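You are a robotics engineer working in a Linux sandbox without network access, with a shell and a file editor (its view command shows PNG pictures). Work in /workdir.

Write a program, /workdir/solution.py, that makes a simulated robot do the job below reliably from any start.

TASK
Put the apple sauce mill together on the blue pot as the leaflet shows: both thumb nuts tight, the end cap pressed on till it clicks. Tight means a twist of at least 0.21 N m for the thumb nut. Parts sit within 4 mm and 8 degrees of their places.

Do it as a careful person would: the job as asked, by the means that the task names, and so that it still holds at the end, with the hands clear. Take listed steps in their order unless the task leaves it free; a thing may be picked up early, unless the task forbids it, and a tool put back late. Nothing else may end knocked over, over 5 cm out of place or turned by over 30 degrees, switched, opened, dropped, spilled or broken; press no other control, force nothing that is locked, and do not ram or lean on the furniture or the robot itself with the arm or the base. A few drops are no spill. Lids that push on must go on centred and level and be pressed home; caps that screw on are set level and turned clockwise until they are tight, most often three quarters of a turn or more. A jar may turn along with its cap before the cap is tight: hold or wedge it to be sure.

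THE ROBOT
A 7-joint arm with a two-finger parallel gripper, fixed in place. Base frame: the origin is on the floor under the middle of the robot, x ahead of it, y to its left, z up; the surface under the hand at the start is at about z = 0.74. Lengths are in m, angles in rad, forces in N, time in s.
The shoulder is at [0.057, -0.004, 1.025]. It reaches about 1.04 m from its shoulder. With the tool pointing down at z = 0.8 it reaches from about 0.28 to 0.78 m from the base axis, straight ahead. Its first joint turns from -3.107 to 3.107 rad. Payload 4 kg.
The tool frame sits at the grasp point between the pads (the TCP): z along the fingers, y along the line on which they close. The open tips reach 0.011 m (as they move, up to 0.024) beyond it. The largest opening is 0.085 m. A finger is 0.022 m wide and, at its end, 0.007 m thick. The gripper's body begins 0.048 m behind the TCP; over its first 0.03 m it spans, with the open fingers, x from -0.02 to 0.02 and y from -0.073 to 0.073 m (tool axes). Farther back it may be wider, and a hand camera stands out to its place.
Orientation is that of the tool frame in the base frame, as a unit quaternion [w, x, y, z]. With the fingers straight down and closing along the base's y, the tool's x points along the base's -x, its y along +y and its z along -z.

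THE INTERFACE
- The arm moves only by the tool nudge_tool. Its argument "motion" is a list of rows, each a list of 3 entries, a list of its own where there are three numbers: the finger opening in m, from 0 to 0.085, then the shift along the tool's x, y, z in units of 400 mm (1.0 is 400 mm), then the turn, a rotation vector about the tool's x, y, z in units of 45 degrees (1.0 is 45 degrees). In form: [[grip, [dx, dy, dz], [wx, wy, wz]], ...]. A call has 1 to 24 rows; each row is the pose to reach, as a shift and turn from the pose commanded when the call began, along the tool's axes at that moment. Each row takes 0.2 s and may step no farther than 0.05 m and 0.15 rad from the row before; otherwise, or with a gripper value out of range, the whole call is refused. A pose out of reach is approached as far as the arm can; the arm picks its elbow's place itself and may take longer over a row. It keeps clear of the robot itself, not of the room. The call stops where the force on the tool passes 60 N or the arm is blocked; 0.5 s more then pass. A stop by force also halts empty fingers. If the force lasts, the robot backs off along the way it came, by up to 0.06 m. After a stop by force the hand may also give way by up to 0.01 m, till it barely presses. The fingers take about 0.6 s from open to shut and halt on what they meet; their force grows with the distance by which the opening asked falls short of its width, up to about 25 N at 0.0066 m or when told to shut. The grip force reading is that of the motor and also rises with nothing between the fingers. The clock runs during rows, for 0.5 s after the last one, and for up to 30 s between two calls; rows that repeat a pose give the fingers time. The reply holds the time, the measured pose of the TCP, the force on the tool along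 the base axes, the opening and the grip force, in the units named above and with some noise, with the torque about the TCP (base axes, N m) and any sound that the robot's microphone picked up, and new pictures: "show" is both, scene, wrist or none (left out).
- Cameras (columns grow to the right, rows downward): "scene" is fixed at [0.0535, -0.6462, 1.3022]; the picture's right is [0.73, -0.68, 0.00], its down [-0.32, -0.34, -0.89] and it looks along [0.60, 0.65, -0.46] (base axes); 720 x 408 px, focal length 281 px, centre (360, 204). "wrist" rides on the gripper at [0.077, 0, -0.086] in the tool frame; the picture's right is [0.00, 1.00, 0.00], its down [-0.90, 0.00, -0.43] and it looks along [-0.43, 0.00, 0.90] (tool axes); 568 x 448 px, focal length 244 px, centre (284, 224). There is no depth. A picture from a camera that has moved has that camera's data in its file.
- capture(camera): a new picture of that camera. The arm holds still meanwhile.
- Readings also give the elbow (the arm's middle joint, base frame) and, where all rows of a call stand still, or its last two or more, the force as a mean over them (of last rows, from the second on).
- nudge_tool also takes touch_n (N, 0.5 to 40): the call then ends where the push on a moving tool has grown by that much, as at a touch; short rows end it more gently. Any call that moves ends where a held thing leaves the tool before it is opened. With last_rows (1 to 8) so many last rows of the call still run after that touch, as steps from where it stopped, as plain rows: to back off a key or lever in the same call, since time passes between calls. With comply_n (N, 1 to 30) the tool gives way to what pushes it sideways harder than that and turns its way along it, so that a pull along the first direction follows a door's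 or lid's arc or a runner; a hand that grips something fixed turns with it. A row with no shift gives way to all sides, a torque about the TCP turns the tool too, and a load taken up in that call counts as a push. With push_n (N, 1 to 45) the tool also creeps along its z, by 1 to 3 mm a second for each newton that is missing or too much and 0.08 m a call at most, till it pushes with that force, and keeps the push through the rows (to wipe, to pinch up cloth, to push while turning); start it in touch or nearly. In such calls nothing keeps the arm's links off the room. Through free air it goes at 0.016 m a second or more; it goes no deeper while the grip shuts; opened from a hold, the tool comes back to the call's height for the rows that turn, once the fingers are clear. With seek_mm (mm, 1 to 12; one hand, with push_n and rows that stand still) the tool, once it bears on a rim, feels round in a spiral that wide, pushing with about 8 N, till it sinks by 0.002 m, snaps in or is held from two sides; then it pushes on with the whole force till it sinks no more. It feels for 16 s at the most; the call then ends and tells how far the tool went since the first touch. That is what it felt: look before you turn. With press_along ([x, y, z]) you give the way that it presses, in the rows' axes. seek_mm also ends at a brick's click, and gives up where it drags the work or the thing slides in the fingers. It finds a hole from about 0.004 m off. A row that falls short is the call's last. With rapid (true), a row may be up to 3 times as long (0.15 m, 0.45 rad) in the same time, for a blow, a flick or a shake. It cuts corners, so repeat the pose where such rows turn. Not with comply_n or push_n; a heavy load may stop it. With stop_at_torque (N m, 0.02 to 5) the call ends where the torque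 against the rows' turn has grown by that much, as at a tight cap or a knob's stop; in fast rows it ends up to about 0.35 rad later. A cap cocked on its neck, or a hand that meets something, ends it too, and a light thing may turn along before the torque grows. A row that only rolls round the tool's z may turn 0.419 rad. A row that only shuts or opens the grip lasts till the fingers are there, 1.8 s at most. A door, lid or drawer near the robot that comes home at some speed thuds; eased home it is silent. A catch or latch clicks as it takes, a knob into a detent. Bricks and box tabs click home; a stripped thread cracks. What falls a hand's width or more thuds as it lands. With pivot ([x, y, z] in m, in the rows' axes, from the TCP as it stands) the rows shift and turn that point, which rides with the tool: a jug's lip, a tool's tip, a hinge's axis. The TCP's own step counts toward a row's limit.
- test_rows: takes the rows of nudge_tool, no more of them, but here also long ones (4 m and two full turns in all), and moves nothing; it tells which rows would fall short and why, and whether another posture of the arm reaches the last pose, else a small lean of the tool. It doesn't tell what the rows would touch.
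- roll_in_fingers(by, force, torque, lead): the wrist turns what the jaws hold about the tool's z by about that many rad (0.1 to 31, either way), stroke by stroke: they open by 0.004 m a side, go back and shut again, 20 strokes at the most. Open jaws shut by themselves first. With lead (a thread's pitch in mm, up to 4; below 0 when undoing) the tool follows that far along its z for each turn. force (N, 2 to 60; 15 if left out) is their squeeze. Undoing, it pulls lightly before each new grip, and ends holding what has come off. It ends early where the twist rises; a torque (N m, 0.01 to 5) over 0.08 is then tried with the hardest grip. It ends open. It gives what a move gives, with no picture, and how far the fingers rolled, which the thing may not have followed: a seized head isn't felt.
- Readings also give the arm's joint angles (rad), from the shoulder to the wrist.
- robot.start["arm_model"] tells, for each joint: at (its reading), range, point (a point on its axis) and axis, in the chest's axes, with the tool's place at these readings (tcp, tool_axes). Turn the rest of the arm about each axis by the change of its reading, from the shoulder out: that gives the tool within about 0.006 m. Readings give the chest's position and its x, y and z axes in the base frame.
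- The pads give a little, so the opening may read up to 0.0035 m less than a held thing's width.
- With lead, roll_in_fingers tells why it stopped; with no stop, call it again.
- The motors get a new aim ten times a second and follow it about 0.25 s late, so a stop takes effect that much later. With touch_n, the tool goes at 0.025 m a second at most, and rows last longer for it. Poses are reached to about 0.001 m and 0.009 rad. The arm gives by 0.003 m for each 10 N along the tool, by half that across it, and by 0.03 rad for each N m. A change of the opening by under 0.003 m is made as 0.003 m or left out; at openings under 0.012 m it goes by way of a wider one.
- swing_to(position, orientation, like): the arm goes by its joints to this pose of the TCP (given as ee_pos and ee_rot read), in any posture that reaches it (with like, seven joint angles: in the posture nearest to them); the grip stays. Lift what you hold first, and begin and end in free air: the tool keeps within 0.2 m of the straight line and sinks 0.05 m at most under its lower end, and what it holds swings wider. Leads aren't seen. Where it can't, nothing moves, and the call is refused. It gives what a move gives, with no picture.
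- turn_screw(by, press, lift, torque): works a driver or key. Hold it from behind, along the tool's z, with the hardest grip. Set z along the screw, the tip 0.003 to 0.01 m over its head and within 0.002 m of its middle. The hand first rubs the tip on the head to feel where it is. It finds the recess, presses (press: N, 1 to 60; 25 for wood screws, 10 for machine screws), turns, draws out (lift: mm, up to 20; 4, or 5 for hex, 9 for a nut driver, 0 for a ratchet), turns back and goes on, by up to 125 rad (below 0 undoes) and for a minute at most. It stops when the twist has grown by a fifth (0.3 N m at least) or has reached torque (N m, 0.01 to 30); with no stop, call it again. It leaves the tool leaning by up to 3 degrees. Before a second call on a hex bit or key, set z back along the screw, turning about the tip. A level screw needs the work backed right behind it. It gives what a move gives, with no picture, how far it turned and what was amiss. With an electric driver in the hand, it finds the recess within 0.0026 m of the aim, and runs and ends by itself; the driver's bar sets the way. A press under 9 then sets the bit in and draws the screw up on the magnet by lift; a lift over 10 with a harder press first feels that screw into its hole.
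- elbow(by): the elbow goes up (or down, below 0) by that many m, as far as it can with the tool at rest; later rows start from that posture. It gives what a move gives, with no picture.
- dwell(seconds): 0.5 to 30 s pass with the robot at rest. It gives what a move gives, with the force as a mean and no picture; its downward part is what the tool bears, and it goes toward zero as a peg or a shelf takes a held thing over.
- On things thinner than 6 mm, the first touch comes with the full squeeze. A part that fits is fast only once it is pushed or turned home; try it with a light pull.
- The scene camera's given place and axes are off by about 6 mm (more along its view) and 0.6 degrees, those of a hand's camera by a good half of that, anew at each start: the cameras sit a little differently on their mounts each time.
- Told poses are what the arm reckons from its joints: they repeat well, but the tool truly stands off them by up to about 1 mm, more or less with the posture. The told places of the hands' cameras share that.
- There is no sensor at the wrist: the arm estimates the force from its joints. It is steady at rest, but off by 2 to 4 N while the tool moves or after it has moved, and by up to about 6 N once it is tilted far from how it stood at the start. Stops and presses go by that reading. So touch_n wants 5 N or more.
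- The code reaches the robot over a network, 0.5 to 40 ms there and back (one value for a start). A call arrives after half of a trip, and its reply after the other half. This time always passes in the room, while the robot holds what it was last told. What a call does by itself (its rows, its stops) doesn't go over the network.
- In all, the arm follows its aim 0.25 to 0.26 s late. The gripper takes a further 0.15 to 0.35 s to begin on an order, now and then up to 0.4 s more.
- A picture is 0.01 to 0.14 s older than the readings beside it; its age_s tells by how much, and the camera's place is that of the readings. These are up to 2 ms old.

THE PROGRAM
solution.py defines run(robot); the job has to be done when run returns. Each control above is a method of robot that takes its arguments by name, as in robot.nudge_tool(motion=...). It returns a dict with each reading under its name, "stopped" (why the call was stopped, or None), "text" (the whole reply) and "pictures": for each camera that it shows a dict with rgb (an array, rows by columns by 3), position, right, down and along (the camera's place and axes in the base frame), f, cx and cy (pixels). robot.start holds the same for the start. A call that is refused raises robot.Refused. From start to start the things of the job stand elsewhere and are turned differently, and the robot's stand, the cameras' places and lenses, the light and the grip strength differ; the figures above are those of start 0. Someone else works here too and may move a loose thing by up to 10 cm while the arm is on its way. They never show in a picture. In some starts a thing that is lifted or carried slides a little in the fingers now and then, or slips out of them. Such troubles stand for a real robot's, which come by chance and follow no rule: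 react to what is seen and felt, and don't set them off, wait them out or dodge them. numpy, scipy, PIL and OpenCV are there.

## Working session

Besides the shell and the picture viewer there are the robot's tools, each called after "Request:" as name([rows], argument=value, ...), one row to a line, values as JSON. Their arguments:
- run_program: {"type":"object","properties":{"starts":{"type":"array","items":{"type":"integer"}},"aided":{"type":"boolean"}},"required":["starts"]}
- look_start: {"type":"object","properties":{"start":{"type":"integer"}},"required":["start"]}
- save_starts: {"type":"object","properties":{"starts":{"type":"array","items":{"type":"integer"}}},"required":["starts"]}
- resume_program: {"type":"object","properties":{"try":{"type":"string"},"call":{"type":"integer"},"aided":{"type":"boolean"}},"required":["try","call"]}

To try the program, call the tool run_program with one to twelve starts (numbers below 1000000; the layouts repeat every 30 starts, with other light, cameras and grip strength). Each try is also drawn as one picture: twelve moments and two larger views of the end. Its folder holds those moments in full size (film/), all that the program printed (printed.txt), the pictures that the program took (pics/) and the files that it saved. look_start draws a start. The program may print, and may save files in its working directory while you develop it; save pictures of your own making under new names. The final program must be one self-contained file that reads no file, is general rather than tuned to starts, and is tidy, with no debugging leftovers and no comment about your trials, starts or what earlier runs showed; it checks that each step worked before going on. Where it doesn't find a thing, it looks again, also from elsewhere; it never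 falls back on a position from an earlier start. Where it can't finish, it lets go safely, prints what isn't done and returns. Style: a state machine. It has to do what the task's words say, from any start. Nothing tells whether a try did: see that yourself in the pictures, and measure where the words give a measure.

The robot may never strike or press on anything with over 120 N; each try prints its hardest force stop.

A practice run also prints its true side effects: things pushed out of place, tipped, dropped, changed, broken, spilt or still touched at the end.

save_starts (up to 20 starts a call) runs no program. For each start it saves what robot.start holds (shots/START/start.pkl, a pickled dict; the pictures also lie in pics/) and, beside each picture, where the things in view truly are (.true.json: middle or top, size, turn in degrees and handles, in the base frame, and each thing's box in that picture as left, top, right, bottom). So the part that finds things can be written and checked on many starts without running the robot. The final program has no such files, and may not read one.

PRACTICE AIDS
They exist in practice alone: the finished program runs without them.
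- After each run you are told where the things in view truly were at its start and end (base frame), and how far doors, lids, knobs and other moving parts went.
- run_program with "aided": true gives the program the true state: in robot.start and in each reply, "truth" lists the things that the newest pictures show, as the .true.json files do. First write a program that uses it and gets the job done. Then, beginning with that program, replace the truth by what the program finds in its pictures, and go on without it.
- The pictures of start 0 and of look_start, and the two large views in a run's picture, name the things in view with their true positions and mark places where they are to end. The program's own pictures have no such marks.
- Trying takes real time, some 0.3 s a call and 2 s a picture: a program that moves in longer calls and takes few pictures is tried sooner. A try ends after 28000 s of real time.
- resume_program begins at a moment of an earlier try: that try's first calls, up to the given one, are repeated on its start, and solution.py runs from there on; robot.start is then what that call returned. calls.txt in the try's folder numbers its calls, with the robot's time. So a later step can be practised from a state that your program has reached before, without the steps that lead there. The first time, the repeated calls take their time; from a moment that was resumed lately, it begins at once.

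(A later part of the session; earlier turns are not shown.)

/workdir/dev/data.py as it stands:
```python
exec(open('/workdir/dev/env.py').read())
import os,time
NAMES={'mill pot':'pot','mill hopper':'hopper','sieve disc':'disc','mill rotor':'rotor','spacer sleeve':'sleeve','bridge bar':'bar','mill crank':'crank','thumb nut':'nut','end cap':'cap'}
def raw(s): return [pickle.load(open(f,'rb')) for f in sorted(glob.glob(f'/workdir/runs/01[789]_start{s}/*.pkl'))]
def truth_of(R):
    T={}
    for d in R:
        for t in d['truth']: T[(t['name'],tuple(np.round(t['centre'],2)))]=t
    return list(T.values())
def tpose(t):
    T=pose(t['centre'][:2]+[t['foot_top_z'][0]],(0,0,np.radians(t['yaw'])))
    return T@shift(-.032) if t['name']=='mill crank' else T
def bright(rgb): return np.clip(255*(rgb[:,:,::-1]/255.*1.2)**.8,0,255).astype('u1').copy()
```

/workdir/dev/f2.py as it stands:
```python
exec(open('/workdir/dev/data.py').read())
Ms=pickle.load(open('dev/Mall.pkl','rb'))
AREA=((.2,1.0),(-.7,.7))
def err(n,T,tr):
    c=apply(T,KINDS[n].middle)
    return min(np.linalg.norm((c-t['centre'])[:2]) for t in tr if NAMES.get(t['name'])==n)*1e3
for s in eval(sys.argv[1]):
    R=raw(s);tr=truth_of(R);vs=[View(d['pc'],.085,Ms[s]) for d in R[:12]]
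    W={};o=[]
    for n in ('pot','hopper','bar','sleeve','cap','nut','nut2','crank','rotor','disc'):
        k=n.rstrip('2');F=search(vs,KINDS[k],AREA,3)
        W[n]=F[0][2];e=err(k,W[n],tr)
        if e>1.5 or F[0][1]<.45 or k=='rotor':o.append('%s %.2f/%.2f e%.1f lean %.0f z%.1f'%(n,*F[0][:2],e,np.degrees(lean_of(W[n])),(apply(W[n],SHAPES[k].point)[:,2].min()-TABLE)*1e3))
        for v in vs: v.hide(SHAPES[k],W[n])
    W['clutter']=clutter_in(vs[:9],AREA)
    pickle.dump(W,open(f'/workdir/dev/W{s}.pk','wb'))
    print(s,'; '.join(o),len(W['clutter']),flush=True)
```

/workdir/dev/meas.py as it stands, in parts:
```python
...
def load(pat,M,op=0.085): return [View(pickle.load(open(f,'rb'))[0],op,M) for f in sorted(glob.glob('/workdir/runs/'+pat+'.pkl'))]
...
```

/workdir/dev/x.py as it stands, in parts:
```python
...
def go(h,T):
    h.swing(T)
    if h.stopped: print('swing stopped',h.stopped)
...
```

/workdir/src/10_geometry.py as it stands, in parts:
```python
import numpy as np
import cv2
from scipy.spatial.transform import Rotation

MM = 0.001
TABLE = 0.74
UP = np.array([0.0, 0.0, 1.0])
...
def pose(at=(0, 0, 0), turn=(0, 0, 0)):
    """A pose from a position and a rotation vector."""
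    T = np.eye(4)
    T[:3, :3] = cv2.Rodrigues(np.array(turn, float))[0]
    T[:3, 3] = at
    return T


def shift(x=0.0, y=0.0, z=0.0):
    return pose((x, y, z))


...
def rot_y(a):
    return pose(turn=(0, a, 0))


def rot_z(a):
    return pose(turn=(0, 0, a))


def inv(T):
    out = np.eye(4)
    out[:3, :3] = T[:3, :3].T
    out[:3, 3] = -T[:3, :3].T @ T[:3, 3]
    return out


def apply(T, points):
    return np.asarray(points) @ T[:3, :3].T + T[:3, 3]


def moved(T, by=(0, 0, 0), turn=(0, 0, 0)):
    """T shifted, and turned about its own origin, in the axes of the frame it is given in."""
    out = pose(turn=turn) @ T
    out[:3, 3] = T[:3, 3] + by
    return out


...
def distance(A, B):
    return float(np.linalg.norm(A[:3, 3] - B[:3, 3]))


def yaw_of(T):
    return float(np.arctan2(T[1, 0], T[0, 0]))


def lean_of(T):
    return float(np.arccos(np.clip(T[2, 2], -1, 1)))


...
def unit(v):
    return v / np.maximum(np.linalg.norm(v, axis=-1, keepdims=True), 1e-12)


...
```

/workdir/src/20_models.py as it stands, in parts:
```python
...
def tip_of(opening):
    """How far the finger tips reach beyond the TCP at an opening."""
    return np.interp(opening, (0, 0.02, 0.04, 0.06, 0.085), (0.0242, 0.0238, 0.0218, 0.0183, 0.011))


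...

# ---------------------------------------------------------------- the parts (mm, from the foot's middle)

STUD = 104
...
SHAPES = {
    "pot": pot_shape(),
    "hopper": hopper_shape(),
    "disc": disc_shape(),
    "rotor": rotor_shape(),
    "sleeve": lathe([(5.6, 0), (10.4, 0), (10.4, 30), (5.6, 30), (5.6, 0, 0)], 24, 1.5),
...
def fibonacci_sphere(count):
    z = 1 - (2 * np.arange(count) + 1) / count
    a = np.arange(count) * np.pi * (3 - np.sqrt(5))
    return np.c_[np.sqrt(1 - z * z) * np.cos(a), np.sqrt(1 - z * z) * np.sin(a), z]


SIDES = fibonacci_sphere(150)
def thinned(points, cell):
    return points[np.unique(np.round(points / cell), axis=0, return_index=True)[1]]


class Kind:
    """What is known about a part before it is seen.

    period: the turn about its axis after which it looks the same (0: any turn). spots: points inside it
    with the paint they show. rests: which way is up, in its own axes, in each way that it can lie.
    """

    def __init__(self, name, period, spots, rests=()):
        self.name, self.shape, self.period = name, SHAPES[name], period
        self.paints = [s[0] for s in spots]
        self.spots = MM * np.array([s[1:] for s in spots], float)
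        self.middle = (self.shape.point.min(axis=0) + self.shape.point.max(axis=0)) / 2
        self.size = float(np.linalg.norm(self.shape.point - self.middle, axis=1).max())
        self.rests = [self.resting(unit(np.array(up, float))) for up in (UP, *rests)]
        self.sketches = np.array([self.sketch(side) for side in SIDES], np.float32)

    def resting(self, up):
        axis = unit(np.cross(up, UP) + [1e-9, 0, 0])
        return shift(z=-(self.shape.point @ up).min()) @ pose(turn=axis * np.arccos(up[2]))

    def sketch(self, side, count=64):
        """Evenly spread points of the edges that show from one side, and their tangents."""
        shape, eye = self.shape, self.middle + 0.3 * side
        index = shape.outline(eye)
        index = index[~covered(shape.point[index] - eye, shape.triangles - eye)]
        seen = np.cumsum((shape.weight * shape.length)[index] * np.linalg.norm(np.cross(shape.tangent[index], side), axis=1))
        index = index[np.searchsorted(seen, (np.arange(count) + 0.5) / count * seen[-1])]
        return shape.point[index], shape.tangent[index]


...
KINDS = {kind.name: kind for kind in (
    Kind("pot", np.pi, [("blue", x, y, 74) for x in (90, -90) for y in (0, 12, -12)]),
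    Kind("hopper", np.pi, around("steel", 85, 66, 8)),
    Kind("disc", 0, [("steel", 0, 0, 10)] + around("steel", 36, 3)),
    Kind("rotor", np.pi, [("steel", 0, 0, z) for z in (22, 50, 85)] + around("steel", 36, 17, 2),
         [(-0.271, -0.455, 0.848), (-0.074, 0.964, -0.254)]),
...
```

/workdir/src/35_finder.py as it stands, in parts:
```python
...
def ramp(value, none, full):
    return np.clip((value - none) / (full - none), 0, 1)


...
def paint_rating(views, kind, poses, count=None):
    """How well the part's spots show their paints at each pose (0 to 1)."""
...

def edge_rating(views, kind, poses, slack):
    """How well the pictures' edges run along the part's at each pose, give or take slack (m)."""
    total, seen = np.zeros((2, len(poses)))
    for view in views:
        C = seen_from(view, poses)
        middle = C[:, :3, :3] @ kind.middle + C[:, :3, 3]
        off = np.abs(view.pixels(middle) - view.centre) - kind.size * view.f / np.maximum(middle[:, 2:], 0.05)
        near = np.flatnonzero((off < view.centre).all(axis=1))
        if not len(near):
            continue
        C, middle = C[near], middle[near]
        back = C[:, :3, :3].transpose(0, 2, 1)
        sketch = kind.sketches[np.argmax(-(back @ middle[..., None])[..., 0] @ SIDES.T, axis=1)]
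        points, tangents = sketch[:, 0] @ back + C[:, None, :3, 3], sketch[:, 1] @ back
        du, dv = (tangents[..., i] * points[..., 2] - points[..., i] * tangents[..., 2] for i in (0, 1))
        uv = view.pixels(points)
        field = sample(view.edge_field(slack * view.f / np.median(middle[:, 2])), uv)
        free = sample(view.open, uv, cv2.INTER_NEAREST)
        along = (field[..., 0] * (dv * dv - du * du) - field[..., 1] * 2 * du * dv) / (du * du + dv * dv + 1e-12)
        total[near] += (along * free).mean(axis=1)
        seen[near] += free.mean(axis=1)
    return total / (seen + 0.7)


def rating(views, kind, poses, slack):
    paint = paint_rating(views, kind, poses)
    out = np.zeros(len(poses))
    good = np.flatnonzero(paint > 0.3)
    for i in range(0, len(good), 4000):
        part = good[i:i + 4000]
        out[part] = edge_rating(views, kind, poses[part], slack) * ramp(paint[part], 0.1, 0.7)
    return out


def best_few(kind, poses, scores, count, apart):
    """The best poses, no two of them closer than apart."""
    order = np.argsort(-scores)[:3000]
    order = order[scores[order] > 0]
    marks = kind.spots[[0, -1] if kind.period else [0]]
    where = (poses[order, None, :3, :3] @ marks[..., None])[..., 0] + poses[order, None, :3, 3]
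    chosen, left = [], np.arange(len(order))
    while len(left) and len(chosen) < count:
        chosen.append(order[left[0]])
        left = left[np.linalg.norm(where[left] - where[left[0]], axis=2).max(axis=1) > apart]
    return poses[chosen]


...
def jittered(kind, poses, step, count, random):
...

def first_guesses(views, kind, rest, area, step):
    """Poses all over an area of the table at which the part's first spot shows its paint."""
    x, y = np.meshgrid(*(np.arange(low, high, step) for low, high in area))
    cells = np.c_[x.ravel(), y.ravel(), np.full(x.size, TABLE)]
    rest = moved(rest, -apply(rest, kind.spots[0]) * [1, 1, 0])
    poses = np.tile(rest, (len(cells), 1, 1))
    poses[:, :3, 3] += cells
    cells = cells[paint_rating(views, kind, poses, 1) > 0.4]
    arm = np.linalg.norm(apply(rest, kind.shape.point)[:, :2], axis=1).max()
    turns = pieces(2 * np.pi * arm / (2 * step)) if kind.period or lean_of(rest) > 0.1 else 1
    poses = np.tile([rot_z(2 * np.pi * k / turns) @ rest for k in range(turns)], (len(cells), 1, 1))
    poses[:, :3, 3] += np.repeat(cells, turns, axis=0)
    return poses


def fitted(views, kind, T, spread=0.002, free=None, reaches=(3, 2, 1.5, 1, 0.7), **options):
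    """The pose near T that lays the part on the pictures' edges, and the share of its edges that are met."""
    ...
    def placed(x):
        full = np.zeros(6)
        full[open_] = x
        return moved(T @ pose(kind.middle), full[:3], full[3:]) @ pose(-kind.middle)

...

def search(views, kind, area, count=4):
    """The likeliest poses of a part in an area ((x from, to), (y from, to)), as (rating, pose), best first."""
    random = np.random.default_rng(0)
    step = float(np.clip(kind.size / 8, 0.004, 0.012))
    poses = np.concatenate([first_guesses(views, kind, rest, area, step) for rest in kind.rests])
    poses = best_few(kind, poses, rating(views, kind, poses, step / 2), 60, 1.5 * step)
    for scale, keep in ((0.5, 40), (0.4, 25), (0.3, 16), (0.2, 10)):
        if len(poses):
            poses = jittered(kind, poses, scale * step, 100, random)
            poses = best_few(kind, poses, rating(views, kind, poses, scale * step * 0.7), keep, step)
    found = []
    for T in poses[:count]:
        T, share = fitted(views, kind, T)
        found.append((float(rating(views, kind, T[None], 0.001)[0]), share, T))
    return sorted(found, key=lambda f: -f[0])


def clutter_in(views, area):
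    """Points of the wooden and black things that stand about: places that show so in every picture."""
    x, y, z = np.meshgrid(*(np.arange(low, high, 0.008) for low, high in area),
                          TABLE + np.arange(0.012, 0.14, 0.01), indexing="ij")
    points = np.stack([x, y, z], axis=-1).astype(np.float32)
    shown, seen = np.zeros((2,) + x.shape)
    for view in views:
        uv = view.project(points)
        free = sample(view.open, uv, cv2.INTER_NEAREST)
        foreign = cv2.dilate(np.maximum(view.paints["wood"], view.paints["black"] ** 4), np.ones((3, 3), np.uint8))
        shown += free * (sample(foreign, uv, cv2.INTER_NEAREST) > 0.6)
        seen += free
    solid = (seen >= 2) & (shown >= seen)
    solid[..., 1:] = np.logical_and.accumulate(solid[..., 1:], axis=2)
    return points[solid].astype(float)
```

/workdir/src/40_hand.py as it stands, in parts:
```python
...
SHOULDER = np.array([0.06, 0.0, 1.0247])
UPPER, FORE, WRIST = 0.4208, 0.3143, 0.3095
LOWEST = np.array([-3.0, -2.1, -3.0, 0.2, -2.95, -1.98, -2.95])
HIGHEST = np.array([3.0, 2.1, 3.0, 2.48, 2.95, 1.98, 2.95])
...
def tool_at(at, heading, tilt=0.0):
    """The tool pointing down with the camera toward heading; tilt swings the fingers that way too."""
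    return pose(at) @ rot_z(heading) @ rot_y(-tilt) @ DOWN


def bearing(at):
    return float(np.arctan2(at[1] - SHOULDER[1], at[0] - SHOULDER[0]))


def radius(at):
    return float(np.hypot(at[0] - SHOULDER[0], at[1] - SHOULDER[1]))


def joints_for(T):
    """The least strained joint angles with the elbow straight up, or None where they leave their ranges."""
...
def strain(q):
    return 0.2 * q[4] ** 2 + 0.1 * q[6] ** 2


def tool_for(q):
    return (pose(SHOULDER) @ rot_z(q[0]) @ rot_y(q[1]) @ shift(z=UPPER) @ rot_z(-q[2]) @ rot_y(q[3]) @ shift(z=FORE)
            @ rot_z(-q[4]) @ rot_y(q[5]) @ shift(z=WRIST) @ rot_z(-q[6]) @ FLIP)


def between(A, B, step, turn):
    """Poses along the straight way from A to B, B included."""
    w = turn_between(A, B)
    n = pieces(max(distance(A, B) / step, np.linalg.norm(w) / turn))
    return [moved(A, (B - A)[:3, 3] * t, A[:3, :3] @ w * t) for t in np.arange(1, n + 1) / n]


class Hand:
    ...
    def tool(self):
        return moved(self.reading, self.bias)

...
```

```bash
cd /workdir
python - <<'E'
s=open('src/35_finder.py').read()
s=s.replace("def edge_rating(views, kind, poses, slack):","def edge_rating(views, kind, poses, slack, every=1):")
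s=s.replace("sketch = kind.sketches[np.argmax(-(back @ middle[..., None])[..., 0] @ SIDES.T, axis=1)]",
 "sketch = kind.sketches[np.argmax(-(back @ middle[..., None])[..., 0] @ SIDES.T, axis=1), :, ::every]")
s=s.replace("middle = C[:, :3, :3] @ kind.middle + C[:, :3, 3]\n        off","middle = C[:, :3, :3] @ kind.middle.astype(np.float32) + C[:, :3, 3]\n        off")
i=s.index("def rating(");j=s.index("def best_few")
s=s[:i]+'''def rating(views, kind, poses, slack):
    """Paints and edges together; of many poses only the promising ones are rated in full."""
    paint = ramp(paint_rating(views, kind, poses), 0.1, 0.7)
    good = np.flatnonzero(paint > min(0.8, 0.5 * paint.max(initial=0)))
    if len(good) > 8000:
        rough = [edge_rating(views, kind, poses[part], slack, 4) for part in np.array_split(good, len(good) // 8000)]
        good = good[np.argsort(-np.concatenate(rough))[:8000]]
    out = np.zeros(len(poses))
    out[good] = edge_rating(views, kind, poses[good], slack) * paint[good]
    return out


'''+s[j:]
s=s.replace("def first_guesses(views, kind, rest, area, step):","def first_guesses(views, kind, rest, area, level, step):")
s=s.replace("np.full(x.size, TABLE)]","np.full(x.size, level)]")
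i=s.index("def search(");j=s.index("def clutter_in")
s=s[:i]+'''def search(views, kind, area, levels=(TABLE,)):
    """The likeliest pose of a part in an area ((x from, to), (y from, to)), and how sure it is; or None and 0."""
    random = np.random.default_rng(0)
    step = float(np.clip(kind.size / 8, 0.004, 0.012))
    poses = [first_guesses(views, kind, rest, area, level, step) for rest in kind.rests for level in levels]
    poses = np.concatenate([best_few(kind, p, rating(views, kind, p, step / 2), 25, 1.5 * step) for p in poses])
    for scale, keep in ((0.5, 30), (0.4, 16), (0.3, 8), (0.2, 3)):
        if len(poses):
            poses = jittered(kind, poses, scale * step, 100, random)
            poses = best_few(kind, poses, rating(views, kind, poses, scale * step * 0.7), keep, step)
    return max((confirmed(views, kind, T) for T in poses), key=lambda found: found[1], default=(None, 0.0))


def confirmed(views, kind, T, **options):
    """The pose of a part that lies about T, and how sure it is that the part is there (0 to 1)."""
    T, share = fitted(views, kind, T, **options)
    return T, float(np.sqrt(share * max(rating(views, kind, T[None], 0.001)[0], 0)))


'''+s[j:]
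open('src/35_finder.py','w').write(s)
s=open('src/20_models.py').read()
s=s.replace("return np.c_[np.sqrt(1 - z * z) * np.cos(a), np.sqrt(1 - z * z) * np.sin(a), z]","return np.c_[np.sqrt(1 - z * z) * np.cos(a), np.sqrt(1 - z * z) * np.sin(a), z].astype(np.float32)")
s=s.replace('''class Kind:''','''def cloud_of(shape):
    """Points all over a shape's surface."""
    a, b, c = shape.triangles.transpose(1, 0, 2)
    area = np.linalg.norm(np.cross(b - a, c - a), axis=1) / 2
    random = np.random.default_rng(0)
    count = int(area.sum() / (2 * MM) ** 2)
    chosen = shape.triangles[random.choice(len(area), count, p=area / area.sum())]
    return thinned(np.vstack([shape.point, np.einsum("ij,ijk->ik", random.dirichlet([1, 1, 1], count), chosen)]), 0.003)


class Kind:''')
s=s.replace('''        self.rests = [self''','''        self.cloud = cloud_of(self.shape)
        self.rests = [self''')
s=s.replace('''# ---------------------------------------------------------------- the parts (mm''','''def hand_balls(opening):
    """Balls (x, y, z, radius) that fill the fingers, the hand, its camera and the wrist, in the tool's frame."""
    half, tip = opening / 2, tip_of(opening)
    side = [(x, half + 0.005, tip - z, 0.0055) for x in (-0.006, 0.006) for z in (0.0055, 0.013)]
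    side += [(x, half + 0.0075, tip - z, 0.008) for x in (-0.003, 0.003) for z in (0.02, 0.03)]
    side += [(0, half + 0.016, tip - z, 0.016) for z in (0.048, 0.06)] + [(0, y, -0.068, 0.02) for y in (0.015, 0.035, 0.053)]
    middle = [(0, 0, -0.1, 0.04), (0.05, 0, -0.1, 0.028), (0.08, 0, -0.097, 0.028)]
    middle += [(0, 0, -z, 0.048) for z in np.arange(0.135, 0.33, 0.035)]
    return np.vstack([side, np.array(side) * (1, -1, 1, 1), middle])


# ---------------------------------------------------------------- the parts (mm''')
open('src/20_models.py','w').write(s)
s=open('src/10_geometry.py').read()
s=s.replace("from scipy.spatial.transform import Rotation","from scipy.spatial import cKDTree\nfrom scipy.spatial.transform import Rotation")
s=s.replace("import numpy as np\nimport cv2\n","from collections import Counter, namedtuple\n\nimport cv2\nimport numpy as np\n")
open('src/10_geometry.py','w').write(s)
s=open('src/40_hand.py').read()
s=s.replace("LOWEST = np.array([-3.0, -2.1, -3.0, 0.2,","LOWEST = np.array([-3.0, -2.1, -3.0, 0.33,")
open('src/40_hand.py','w').write(s)
E
cat > src/50_planner.py <<'E'


# ---------------------------------------------------------------- ways to hold the parts

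Hold = namedtuple("Hold", "tool width opening pitch cost")
Move = namedtuple("Move", "name hold goal purpose cost")

ALL_ROUND = np.radians(np.arange(0, 360, 15))
PITCHES = np.radians([0, *(side * p for p in (8, 16, 24, 32, 45, 60, 75, 90, 105, 120, 135, 150) for side in (1, -1))])


def pinches(point, floor, width, headings=ALL_ROUND, cost=0.0):
    """Holds across an upright piece at a point (mm), with the finger tips no lower than floor."""
    out = []
    for pitch in PITCHES:
        depth = (point[2] - floor - 11 * abs(np.sin(pitch))) / np.cos(pitch) if abs(pitch) < 1 else 6
        depth = max(depth, 2.5)
        back = shift(z=MM * depth - tip_of(MM * width))
        out += [Hold(tool_at(MM * np.array(point), heading, pitch) @ back, MM * width, MM * (width + 16), pitch,
                     cost + 1.5 * pitch ** 2) for heading in headings]
    return out


def wall_holds(radius, height, slope, width, pitches):
    """Holds on the rim of a round wall (mm) that leans outward by slope."""
    return [Hold(rot_z(a) @ shift(MM * radius, 0, MM * height) @ rot_y(slope) @ tool_at((0, 0, 0), side, pitch)
                 @ shift(z=0.002), MM * width, 0.03, 0.0, 6 * pitch ** 2)
            for a in ALL_ROUND for side in (np.pi / 2, -np.pi / 2) for pitch in pitches]


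def clear_of_part(name, holds):
    tree = cKDTree(KINDS[name].cloud)
    out = []
    for hold in holds:
        balls = hand_balls(hold.opening)
        if (tree.query(apply(hold.tool, balls[:, :3]))[0] - balls[:, 3]).min() > 0:
            out.append(hold)
    return out


HOLDS = {name: clear_of_part(name, holds) for name, holds in {
    "pot": wall_holds(75.3, 72, 0, 4.7, (0, 0.25, -0.25, 0.5, -0.5)),
    "hopper": wall_holds(85.75, 66, 0.518, 2.5, (0, 0.25, -0.25)),
    "disc": pinches((0, 0, 13), 5, 20),
    "rotor": pinches((0, 0, 57), 45, 10),
    "sleeve": pinches((0, 0, 20), 10, 20.8),
    "bar": pinches((0, 0, 6), 2, 24, (0, np.pi)),
    "nut": pinches((0, 0, 11), 3.5, 26.6),
    "crank": pinches((0, 0, 7), 2, 22, (0, np.pi)) + pinches((64, 0, 28), 16, 23.7, cost=1.0),
    "cap": pinches((0, 0, 8), 2, 18.6),
}.items()}


# ---------------------------------------------------------------- planning

HEADROOM = 0.125


def lifted(T, by):
    return moved(T, (0, 0, by))


def drawn_back(T, by):
    return T @ shift(z=-by)


def way_in(T):
    """How far back along the fingers the approach to a grasp begins."""
    return float(np.clip((TABLE + HEADROOM + 0.024 - T[2, 3]) / max(-T[2, 2], 0.1), 0.06, 0.2))


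def effort(*poses):
    """How awkward the worst of these poses is for the arm; infinite if one is out of reach."""
    worst = 0.0
    for T in poses:
        q = joints_for(T)
        if q is None:
            return np.inf
        worst = max(worst, strain(q) + 3 * max(0.65 - q[3], 0) + 0.8 * np.exp(-(q[5] / 0.3) ** 2))
    return worst


def load_balls(name, T):
    points = apply(T, thinned(KINDS[name].cloud, 0.012))
    return np.c_[points, np.full(len(points), 0.005)]


class Room:
    """What the hand has to keep clear of: the table and parts, and, less exactly known, clutter and a fence."""

    def __init__(self, clouds, clutter, fence):
        self.parts, self.clutter = (cKDTree(np.vstack([[(0, 0, -9.0)], *c])) for c in (clouds, [clutter]))
        self.fence = fence

    def gaps(self, poses, balls):
        """At each pose, the least gap to what is known exactly, and to the rest."""
        poses = np.asarray(poses)
        at = balls[:, :3] @ poses[:, :3, :3].transpose(0, 2, 1) + poses[:, None, :3, 3]
        height = at[..., 2] - TABLE
        hard = np.minimum(self.parts.query(at, distance_upper_bound=0.07)[0], height)
        soft = np.minimum(self.clutter.query(at, distance_upper_bound=0.07)[0],
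                          np.minimum(self.fence[0] + 0.5 * height - at[..., 0], self.fence[1] - at[..., 1]))
        return (hard - balls[:, 3]).min(axis=1), (soft - balls[:, 3]).min(axis=1)

    def crowding(self, poses, balls):
        hard, soft = (gap.min() for gap in self.gaps(poses, balls))
        return np.inf if hard < 0.0008 else 0.3 * ramp(hard, 0.012, 0) + 200 * max(0.006 - soft, 0)

    def pick_cost(self, name, T, hold):
        """The cost of going in to a part at T and drawing it out again."""
        A = T @ hold.tool
        if A[2, 2] > -0.4:
            return np.inf
        cost = hold.cost + effort(A, drawn_back(A, way_in(A)))
        if np.isfinite(cost):
            way = [drawn_back(A, s) for s in (0, 0.008, 0.02, 0.035, 0.055, 0.08, way_in(A))]
            cost += self.crowding(way, hand_balls(hold.opening))
        if np.isfinite(cost) and name != "pot":
            cloud = apply(T, KINDS[name].cloud[::3])
            out = cloud - np.arange(0.008, 0.07, 0.006)[:, None, None] * A[:3, 2]
            if self.parts.query(out, distance_upper_bound=0.003)[0].min() < 0.0025:
                return np.inf
        return cost

    def place_cost(self, hold, goal, entry):
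        """The cost of lowering a held part from entry above goal, letting go and drawing back."""
        A = goal @ hold.tool
        way = [A, lifted(A, entry + 0.012), drawn_back(A, 0.06)]
        cost = effort(*way)
        if np.isfinite(cost):
            way += [lifted(A, 0.015), lifted(A, 0.04), drawn_back(A, 0.02), drawn_back(A, 0.04)]
            cost += self.crowding(way, hand_balls(hold.opening))
        return cost

    def best_move(self, name, T, purpose, goals, entry=0.02, there=None):
        """The cheapest way to bring a part from T to one of goals(hold), a list of (pose, extra cost); or None."""
        kind = kind_of(name)
        picks = sorted(((self.pick_cost(kind, T, hold), i) for i, hold in enumerate(HOLDS[kind])))
        best = None
        for cost, i in picks:
            hold = HOLDS[kind][i]
            for goal, extra in goals(hold) if cost < (best.cost if best else np.inf) else ():
                if cost + extra < (best.cost if best else np.inf):
                    total = cost + extra + (there or self).place_cost(hold, goal, entry)
                    if total < (best.cost if best else np.inf):
                        best = Move(name, hold, goal, purpose, total)
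        return best

    def route(self, start, goal, balls):
        """Two poses, over start and over goal, between which the arm can swing freely; None if there are none."""
        best, widest = None, 0.002
        for z in np.arange(min(start[2, 3], goal[2, 3]), 1.12, 0.02):
            ends = raised(start, z), raised(goal, z)
            if ends[0] is None or ends[1] is None:
                continue
            a, b = joints_for(ends[0]), joints_for(ends[1])
            way = [tool_for(a + (b - a) * t) for t in np.linspace(0, 1, 40)[1:-1]]
            gap = min(gap.min() for gap in self.gaps(way, balls))
            if gap > 0.018:
                return ends
            if gap > widest:
                best, widest = ends, gap
        return best


def raised(T, z):
    """T lifted to a height, and drawn toward the shoulder as far as the arm's reach demands."""
    T = lifted(T, max(z - T[2, 3], 0))
    inward = unit((SHOULDER - T[:3, 3]) * [1, 1, 0])
    return next((P for P in (moved(T, inward * s) for s in np.arange(0, 0.12, 0.005)) if joints_for(P) is not None), None)


def kind_of(name):
    return name.split()[-1]


# ---------------------------------------------------------------- the mill and the table

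STEPS = ("hopper", "disc", "rotor", "sleeve", "bar", "first nut", "second nut", "crank", "cap")
SEATS = {"hopper": (59, 23), "disc": (62, 10), "rotor": (67, 15), "sleeve": (94, 68), "bar": (125, 37),
         "nut": (141, 6), "crank": (139, 23), "cap": (152, 10)}
NUT_GRIP = 0.028
UPRIGHT_REACH = 0.683


class World:
    """Where things are believed to be, and the choice of what to move next."""

    def __init__(self):
        self.poses = {}
        self.fitted = []
        self.clutter = np.zeros((0, 3))
        self.fence = (1.2, 0.27)
        self.front = 0.4

    def pending(self):
        return [name for name in STEPS if name not in self.fitted]

    def cloud(self, name, T=None):
        return apply(self.poses[name] if T is None else T, KINDS[kind_of(name)].cloud)

    def room(self, without=(), more=()):
        clouds = [self.cloud(name) for name in self.poses if name not in without]
        return Room(clouds + list(more), self.clutter, self.fence)

    def mark_out(self):
        """The parts stand on the table and clear of the walls, which bounds where the hand may go."""
        middles = np.array([T[:3, 3] for T in self.poses.values()])
        far = max(self.cloud(name)[:, 0].max() for name in self.poses)
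        self.fence = (far + 0.03, max(middles[:, 1].max() + 0.115, 0.27))
        self.front = middles[:, 0].min()

    def mill(self):
        """The pot with all that has been fitted, as one shape in the pot's frame."""
        return sum((SHAPES[kind_of(name)].placed(inv(self.poses["pot"]) @ self.poses[name]) for name in self.fitted),
                   SHAPES["pot"])

    def move_mill(self, T):
        change = T @ inv(self.poses["pot"])
        for name in ["pot", *self.fitted]:
            self.poses[name] = change @ self.poses[name]

    def seat(self, name, pot=None):
        """Where a part belongs; those on the shaft follow the disc and the rotor as they were seen to sit."""
        pot = self.poses["pot"] if pot is None else pot
        x = {"first nut": STUD, "second nut": -STUD}.get(name, 0)
        T = pot @ shift(MM * x, 0, MM * SEATS[kind_of(name)][0])
        guide, weight = {"rotor": ("disc", 1), "sleeve": ("rotor", 1), "bar": ("rotor", 0.5), "crank": ("rotor", 1),
                         "cap": ("rotor", 1)}.get(name, (None, 0))
        if guide in self.fitted:
            T = moved(T, weight * (self.poses[guide] - pot)[:3, 3] * [1, 1, 0])
        return T

    def finished_mill(self, pot, before=None):
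        steps = STEPS[:STEPS.index(before)] if before else STEPS
        return [self.cloud("pot", pot)] + [self.cloud(name, self.seat(name, pot)) for name in steps]

    def fitting(self, name, room):
        """The move that takes a part straight to its seat."""
        seat = self.seat(name)

        def goals(hold):
            if KINDS[kind_of(name)].period:
                return [(seat @ rot_z(a), 0) for a in (0, np.pi)]
            ahead = bearing(seat[:3, 3]) - yaw_of(seat @ hold.tool)
            return [(seat @ rot_z(ahead + a), 0) for a in (0, 0.5, -0.5, 1.0, -1.0, 1.57, -1.57, 2.2, -2.2)]

        return room.best_move(name, self.poses[name], "fit", goals, MM * SEATS[kind_of(name)][1])

    def free_spots(self, name, room):
        """Places within easy reach where a part has room, the roomiest first, each with a cost."""
        x, y = np.meshgrid(np.arange(self.front, 0.72, 0.02), np.arange(-0.6, self.fence[1] - 0.12, 0.02))
        spots = np.array([p for p in np.c_[x.ravel(), y.ravel(), np.full(x.size, TABLE)] if 0.33 < radius(p) < 0.64])
        gap = np.min([tree.query(lifted_spots)[0] for tree in (room.parts, room.clutter)
                      for lifted_spots in (spots + z * UP for z in (0.01, 0.07, 0.13))], axis=0)
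        gap -= np.linalg.norm(KINDS[kind_of(name)].cloud[:, :2], axis=1).max()
        cost = 3 * ramp(gap, 0.07, 0) + 2 * np.linalg.norm(spots - self.poses["pot"][:3, 3], axis=1)
        out = []
        for i in np.argsort(cost):
            if gap[i] > 0.012 and len(out) < 4 and all(np.linalg.norm(spots[i] - p) > 0.06 for p, _ in out):
                out.append((spots[i], cost[i]))
        return out

    def parking(self, name, room, keep_free=()):
        """The move that stands a part on a free spot, upright or at least more so than now."""
        T, kind = self.poses[name], KINDS[kind_of(name)]
        there = self.room([name], [*self.finished_mill(self.poses["pot"]), *keep_free])
        spots = self.free_spots(name, there)
        leans = (0, np.pi / 2) if lean_of(T) > 2 else (0,)

        def goals(hold):
            out = []
            for lean in leans:
                P = hold.tool @ rot_y(-np.sign(hold.pitch) * lean) @ inv(hold.tool)
                P = inv(P) if lean else np.eye(4)
                P = moved(P, -apply(P, kind.middle) * [1, 1, 0] - apply(P, kind.cloud)[:, 2].min() * UP)
                out += [(pose(spot) @ rot_z(bearing(spot) + a - yaw_of(P @ hold.tool)) @ P, cost + 3 * lean)
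                        for spot, cost in spots for a in (0, 0.8, -0.8, 1.57, -1.57)]
            return out

        return room.best_move(name, T, "park", goals, there=there)

    def in_the_way(self, points, but):
        """The loose parts that touch these points."""
        tree = cKDTree(points)
        return [name for name in self.poses if name not in (*but, "pot", *self.fitted)
                and tree.query(self.cloud(name), distance_upper_bound=0.01)[0].min() < 0.01]

    def pot_in_reach(self, pot, slack=0.0):
        return max(radius(apply(pot, (MM * x, 0, 0))) for x in (STUD, -STUD)) < UPRIGHT_REACH + slack

    def dragging(self):
        """The pull that brings both studs under the upright hand, or the move that clears its way."""
        pot, room, alone = self.poses["pot"], self.room(["pot"]), self.room(list(self.poses))
        outline = thinned(self.cloud("pot"), 0.008)
        options = []
        for hold in HOLDS["pot"]:
            way = unit((pot @ hold.tool - pot)[:3, 3] * [1, 1, 0])
            length = next((s for s in np.arange(0.01, 0.2, 0.005) if self.pot_in_reach(moved(pot, s * way), -0.005)), None)
            if length is None:
                continue
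            goal = moved(pot, length * way)
            swept = np.vstack([outline + s * way for s in np.linspace(0, length + 0.005, 12)[1:]])
            blockers = self.in_the_way(swept, [])
            cost = room.pick_cost("pot", pot, hold) + alone.place_cost(hold, goal, 0) + 25 * length + 2 * len(blockers)
            cost += 0.05 * np.sum(room.clutter.query(swept, distance_upper_bound=0.006)[0] < 1)
            options.append((Move("pot", hold, goal, "drag", cost), blockers, swept))
        for move, blockers, swept in sorted(options, key=lambda option: option[0].cost)[:6]:
            if np.isfinite(move.cost):
                move = self.parking(blockers[0], self.room(blockers[:1]), [swept]) if blockers else move
                if move:
                    return move
        return None

    def freeing(self, name):
        """The move that brings a part within easy reach, or that takes away what hinders this."""
        move = self.parking(name, self.room([name]))
        if move:
            return move
        above = np.vstack([self.cloud(name)[::3] + z * UP for z in np.arange(0, 0.1, 0.006)])
        around_it = np.vstack([above[::4] + 0.025 * np.array([np.cos(a), np.sin(a), 0]) for a in ALL_ROUND[::3]])
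        others = self.in_the_way(above, [name]) + self.in_the_way(around_it, [name])
        return next(filter(None, (self.parking(other, self.room([other]), [above]) for other in others)), None)

    def next_move(self):
        """What to move next, or None if no way is found."""
        name, pot = self.pending()[0], self.poses["pot"]
        if not self.fitted:
            if not self.pot_in_reach(pot, 0.004):
                return self.dragging()
            for later in filter(self.poses.__contains__, STEPS[1:]):
                room = self.room(STEPS, self.finished_mill(pot, later))
                if radius(self.poses[later][:3, 3]) > 0.6 and not self.fitting(later, room):
                    move = self.parking(later, self.room([later]))
                    if move:
                        return move
        direct = self.fitting(name, self.room([name]))
        if direct and direct.cost < 2.5:
            return direct
        return direct or self.freeing(name)
E
cat > dev/p1.py <<'E'
import time;t0=time.time()
exec(open('/workdir/dev/data.py').read())
print('load %.1f'%(time.time()-t0),{k:len(v) for k,v in HOLDS.items()})
def world(s):
    W=pickle.load(open(f'/workdir/dev/W{s}.pk','rb'));w=World();w.clutter=W.pop('clutter')
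    w.poses={{'nut':'first nut','nut2':'second nut'}.get(k,k):v for k,v in W.items()}
    if s==25: w.poses['rotor']=[tpose(t) for t in truth_of(raw(25)) if t['name']=='mill rotor'][0];w.clutter=w.clutter[cKDTree(w.cloud('rotor')).query(w.clutter)[0]>.004]
    w.mark_out();return w
if __name__=='__main__':
 for s in eval(sys.argv[1]):
    w=world(s);o=[];t0=time.time()
    for i in range(20):
        if not w.pending(): break
        m=w.next_move()
        if m is None: o.append('STUCK '+w.pending()[0]);break
        d=' %.0fmm'%(distance(m.goal,w.poses['pot'])*1e3) if m.purpose=='drag' else ''
        if m.purpose!='fit' or m.cost>1.8 or abs(m.hold.pitch)>.3: o.append('%s%s %s p%.0f c%.1f'%('' if m.purpose=='fit' else m.purpose.upper()+' ',m.name,d,np.degrees(m.hold.pitch),m.cost))
        w.poses[m.name]=m.goal
        if m.purpose=='fit': w.fitted.append(m.name)
    print(s,'; '.join(o),'%.0fs'%(time.time()-t0),flush=True)
E
export OMP_NUM_THREADS=1 OPENBLAS_NUM_THREADS=1 && time (python dev/p1.py 'range(0,15)' > /tmp/o1 & python dev/p1.py 'range(15,30)' > /tmp/o2; wait; cat /tmp/o1 /tmp/o2)
```

```text
load 2.4 {'pot': 136, 'hopper': 124, 'disc': 274, 'rotor': 484, 'sleeve': 600, 'bar': 32, 'nut': 600, 'crank': 560, 'cap': 600}
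0 PARK bar  p-8 c2.9; PARK rotor  p0 c0.8; DRAG pot  140mm p0 c4.3 5s
1 STUCK bar 3s
2 DRAG pot  40mm p0 c1.3; PARK rotor  p24 c1.1 7s
3 rotor  p24 c0.4 3s
4 DRAG pot  40mm p0 c1.3; PARK rotor  p16 c1.7; first nut  p24 c0.7 4s
5 DRAG pot  55mm p0 c3.1; PARK rotor  p0 c0.7 6s
6 PARK rotor  p0 c1.3; DRAG pot  85mm p0 c3.1 5s
7  3s
8  4s
9 STUCK rotor 2s
10  3s
11 DRAG pot  20mm p0 c0.7; first nut  p24 c0.9; cap  p-45 c6.8 5s
12 PARK first nut  p16 c1.1 5s
13  3s
14 DRAG pot  35mm p0 c1.5; PARK crank  p16 c2.6; PARK rotor  p8 c0.7 6s
load 2.5 {'pot': 136, 'hopper': 124, 'disc': 274, 'rotor': 484, 'sleeve': 600, 'bar': 32, 'nut': 600, 'crank': 560, 'cap': 600}
15 crank  p24 c1.0 3s
16 DRAG pot  35mm p0 c2.4 5s
17 DRAG pot  25mm p0 c0.9; first nut  p32 c0.8 4s
18 DRAG pot  110mm p0 c3.3 4s
19 DRAG pot  55mm p0 c1.6 4s
20  3s
21 PARK disc  p-8 c0.9; DRAG pot  125mm p0 c3.3; rotor  p24 c0.6; cap  p-24 c0.8 5s
22 DRAG pot  40mm p0 c1.5; rotor  p24 c0.5; first nut  p24 c0.4; crank  p-24 c1.1 4s
23  3s
24  3s
25  4s
26  3s
27 PARK disc  p60 c4.0 4s
28 PARK bar  p-24 c4.0; DRAG pot  60mm p0 c1.7 5s
29 DRAG pot  30mm p0 c0.9; first nut  p24 c1.3 4s
real	1m3.764s
user	2m2.173s
sys	0m0.540s
```

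```bash
cd /workdir && cat > /tmp/a.py <<'E'
exec(open('/workdir/dev/p1.py').read().split("if __name__")[0])
w=world(9);T=w.poses['rotor'];print(T,w.fence,radius(T[:3,3]),bearing(T[:3,3]))
room=w.room(['rotor'])
c=Counter()
for h in HOLDS['rotor']:
    A=T@h.tool
    if A[2,2]>-.4: continue
    e=effort(A,drawn_back(A,way_in(A)))
    if np.isfinite(e):
        g=room.gaps([drawn_back(A,s) for s in (0,.02,.05)],hand_balls(h.opening))
        print('%.0f tilt %.0f e %.1f'%(np.degrees(h.pitch),np.degrees(np.arccos(-A[2,2])),e),g[0]*1e3,g[1]*1e3,room.pick_cost('rotor',T,h))
E
python /tmp/a.py | head -50
```

```text
load 1.9 {'pot': 136, 'hopper': 124, 'disc': 274, 'rotor': 484, 'sleeve': 600, 'bar': 32, 'nut': 600, 'crank': 560, 'cap': 600}
[[ 0.92  -0.019 -0.392  0.702]
 [-0.383 -0.253 -0.888 -0.476]
 [-0.082  0.967 -0.24   0.768]
 [ 0.     0.     0.     1.   ]] (np.float64(0.7792857465888646), 0.27) 0.7993826793259028 -0.6372877647246439
75 tilt 49 e 0.2 [-4.482  8.61  12.998] [ 5.627 19.382 38.779] inf
75 tilt 62 e 0.5 [ -7.318   2.155 -17.368] [-3.62   3.519 21.166] inf
-75 tilt 49 e 1.0 [-4.482  8.61  12.998] [10.709 24.081 47.457] inf
-75 tilt 62 e 0.6 [ -7.318   2.155 -17.368] [14.399 30.471 54.881] inf
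90 tilt 29 e 0.5 [ 0.529 18.104 44.465] [ 9.18  17.76  37.652] inf
90 tilt 42 e 0.2 [-3.352 11.488 25.882] [11.801 24.588 48.119] inf
90 tilt 56 e 0.8 [-6.482  4.613  2.316] [15.506 31.644 44.031] inf
-90 tilt 29 e 0.8 [ 0.529 18.104 44.465] [ 9.18  17.76  37.652] inf
-90 tilt 42 e 1.0 [-3.352 11.488 25.882] [11.801 24.588 48.119] inf
-90 tilt 56 e 0.4 [-6.482  4.613  2.316] [15.506 31.644 44.031] inf
105 tilt 24 e 0.2 [ 1.953 20.171 47.499] [ 9.776 18.061 38.726] 5.456993023516642
105 tilt 39 e 0.6 [-2.14  13.438 36.804] [12.996 25.126 41.018] inf
105 tilt 53 e 0.6 [-5.558  6.402 21.682] [16.588 28.475 32.694] inf
-105 tilt 24 e 0.4 [ 1.953 20.171 47.499] [ 9.776 18.061 38.726] 5.6464506258438885
-105 tilt 39 e 1.1 [-2.14  13.438 36.804] [12.996 25.126 41.018] inf
-105 tilt 53 e 0.4 [-5.558  6.402 21.682] [16.588 28.475 32.694] inf
120 tilt 28 e 0.3 [ 0.582 18.204 44.636] [10.517 19.152 39.986] inf
120 tilt 40 e 1.2 [-2.884 12.37  35.25 ] [14.148 25.728 30.744] inf
120 tilt 53 e 0.4 [-5.443  6.566 24.581] [11.36  17.897 21.519] inf
-120 tilt 28 e 0.2 [ 0.582 18.204 44.636] [10.517 19.152 39.986] inf
-120 tilt 40 e 0.6 [-2.884 12.37  35.25 ] [14.148 25.728 30.744] inf
-120 tilt 53 e 0.7 [-5.443  6.566 24.581] [11.36  17.799 21.519] inf
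```

```bash
cd /workdir && python - <<'E'
s=open('src/50_planner.py').read()
s=s.replace("if abs(pitch) < 1 else 6","if abs(pitch) < 1 else 4")
s=s.replace('''    "bar": pinches((0, 0, 6), 2, 24, (0, np.pi)),''','''    "bar": [hold for x in (0, 50, -50, 85, -85) for hold in pinches((x, 0, 6), 2, 24, (0, np.pi), abs(x) / 20)],''')
i=s.index("        leans = (0, np.pi / 2)");j=s.index("        return room.best_move(name, T, \"park\"")
s=s[:i]+'''
        def goals(hold):
            stands = [(np.eye(4), 0)]
            if lean_of(T) > 2.3:
                stands.append((pose(turn=hold.tool[:3, 1] * np.sign(hold.pitch) * np.pi / 2), 4))
            elif lean_of(T) > 1:
                stands.append((T, 6))
            out = []
            for P, extra in stands:
                P = moved(P, -apply(P, kind.middle) * [1, 1, 0] - apply(P, kind.cloud)[:, 2].min() * UP)
                for spot, cost in spots:
                    for a in ALL_ROUND[::2]:
                        goal = pose(spot) @ rot_z(bearing(spot) + a - yaw_of(P @ hold.tool)) @ P
                        facing = 1 + goal[:3, 2] @ unit((spot - SHOULDER) * [1, 1, 0]) if extra else 0
                        out.append((goal, cost + extra + 3 * facing))
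            return out

'''+s[j:]
i=s.index("    def freeing(self");
s=s[:i]+'''    def uncovering(self, name, margin):
        """The move that takes away another part which lies over this one or within margin of it."""
        above = np.vstack([self.cloud(name)[::2] + z * UP for z in np.arange(0.006, 0.1, 0.006)])
        others = self.in_the_way(above, margin, [name])
        return next(filter(None, (self.parking(other, self.room([other]), [above]) for other in others)), None)

    def next_move(self):
        """What to move next, or None if no way is found."""
        name, pot = self.pending()[0], self.poses["pot"]
        if not self.fitted:
            if not self.pot_in_reach(pot, 0.004):
                return self.dragging()
            for later in STEPS[1:]:
                if later in self.poses and later not in self.parked and lean_of(self.poses[later]) < 1:
                    if not self.fitting(later, self.room(STEPS, self.finished_mill(pot, later))):
                        move = self.parking(later, self.room([later]))
                        if move:
                            return move
        move = self.uncovering(name, 0.004) if lean_of(self.poses[name]) < 0.1 else None
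        if move:
            return move
        direct = self.fitting(name, self.room([name]))
        if direct and (direct.cost < 2.5 or name in self.parked or name == "hopper"):
            return direct
        return self.parking(name, self.room([name])) or direct or self.uncovering(name, 0.04)
'''
s=s.replace('''    def in_the_way(self, points, but):
        """The loose parts that touch these points."""
        tree = cKDTree(points)
        return [name for name in self.poses if name not in (*but, "pot", *self.fitted)
                and tree.query(self.cloud(name), distance_upper_bound=0.01)[0].min() < 0.01]
''','''    def in_the_way(self, points, margin, but=()):
        """The loose parts that come within margin of these points."""
        tree = cKDTree(points)
        return [name for name in self.poses if name not in (*but, "pot", *self.fitted)
                and tree.query(self.cloud(name), distance_upper_bound=margin)[0].min() < margin]
''')
s=s.replace("blockers = self.in_the_way(swept, [])","blockers = self.in_the_way(swept, 0.01)")
s=s.replace("        self.fitted = []\n","        self.fitted = []\n        self.parked = set()\n")
i=s.index("    def route(self");j=s.index("def raised(")
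s=s[:i]+'''    def route(self, start, goal, balls):
        """Two poses, over start and over goal, between which the arm can swing freely; None if there are none."""
        best, widest = None, 0.002
        for z in np.arange(min(start[2, 3], goal[2, 3]), 1.12, 0.02):
            ends = raised(start, z), raised(goal, z)
            if ends[0] is None or ends[1] is None:
                continue
            a, b = joints_for(ends[0]), joints_for(ends[1])
            hard, soft = self.gaps([tool_for(a + (b - a) * t) for t in np.linspace(0, 1, 40)], balls)
            gap = min(hard.min(), soft.min() + 0.012)
            for low, high in zip((start, goal), ends):
                if np.linalg.norm((low - high)[:2, 3]) > 0.001 and self.gaps(between(low, high, 0.01, 1), balls)[0].min() < -0.002:
                    gap = 0
            if gap > 0.018:
                return ends
            if gap > widest:
                best, widest = ends, gap
        return best


'''+s[j:]
open('src/50_planner.py','w').write(s)
s=open('dev/p1.py').read()
s=s.replace("        if m.purpose=='fit': w.fitted.append(m.name)","        if m.purpose=='fit': w.fitted.append(m.name)\n        else: w.parked.add(m.name)")
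s=s.replace("        w.poses[m.name]=m.goal","""        k=kind_of(m.name);A=w.poses[m.name]@m.hold.tool;B=m.goal@m.hold.tool
        if w.room().route(cur,drawn_back(A,way_in(A)),hand_balls(m.hold.opening)) is None: o.append('NOROUTE1 '+m.name)
        if k!='pot':
            e=SEATS[k][1]*MM if m.purpose=='fit' else .02
            if w.room([m.name]).route(drawn_back(A,.04),lifted(B,e+.012),np.vstack([hand_balls(m.hold.width),load_balls(k,inv(m.hold.tool))])) is None: o.append('NOROUTE2 '+m.name)
        cur=drawn_back(B,.06)
        w.poses[m.name]=m.goal""").replace("w=world(s);o=[]","w=world(s);cur=tool_at((.6,0,1),0);o=[]")
open('dev/p1.py','w').write(s)
E
export OMP_NUM_THREADS=1 OPENBLAS_NUM_THREADS=1 && time (python dev/p1.py 'range(0,15)' > /tmp/o1 & python dev/p1.py 'range(15,30)' > /tmp/o2; wait; cat /tmp/o1 /tmp/o2)
```

```text
load 1.5 {'pot': 136, 'hopper': 124, 'disc': 312, 'rotor': 480, 'sleeve': 600, 'bar': 190, 'nut': 600, 'crank': 570, 'cap': 600}
0 PARK bar  p-8 c2.9; PARK rotor  p0 c0.8; DRAG pot  140mm p0 c4.3 7s
1 PARK bar  p-16 c4.3 11s
2 DRAG pot  40mm p0 c1.3; PARK rotor  p24 c1.1 10s
3 rotor  p24 c0.4 6s
4 DRAG pot  40mm p0 c1.3; PARK rotor  p16 c1.7; first nut  p24 c0.7 8s
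5 DRAG pot  55mm p0 c3.1; PARK rotor  p0 c0.7 9s
6 PARK rotor  p0 c1.3; DRAG pot  85mm p0 c3.1 8s
7  8s
8  8s
9 PARK rotor  p90 c5.5; NOROUTE1 rotor 7s
10  7s
11 DRAG pot  20mm p0 c0.7; first nut  p24 c0.9; PARK cap  p45 c6.8 9s
12 PARK first nut  p16 c1.1 11s
13  7s
14 DRAG pot  35mm p0 c1.5; PARK crank  p16 c2.6; PARK rotor  p8 c0.7 12s
load 1.6 {'pot': 136, 'hopper': 124, 'disc': 312, 'rotor': 480, 'sleeve': 600, 'bar': 190, 'nut': 600, 'crank': 570, 'cap': 600}
15 crank  p24 c1.0 7s
16 DRAG pot  35mm p0 c2.4 9s
17 DRAG pot  25mm p0 c0.9; first nut  p32 c0.8 7s
18 DRAG pot  110mm p0 c3.3; PARK rotor  p-8 c0.5 7s
19 DRAG pot  55mm p0 c1.6 9s
20  7s
21 PARK disc  p-8 c0.9; DRAG pot  125mm p0 c3.3; rotor  p24 c0.6; cap  p-24 c0.8 9s
22 DRAG pot  40mm p0 c1.5; rotor  p24 c0.5; first nut  p24 c0.4; crank  p-24 c1.1 8s
23  7s
24  9s
25  9s
26  7s
27 PARK rotor  p0 c0.5 6s
28 PARK bar  p-24 c3.9; DRAG pot  60mm p0 c1.7 9s
29 DRAG pot  30mm p0 c0.9; first nut  p24 c1.3 7s
real	2m9.164s
user	4m6.549s
sys	0m0.281s
```

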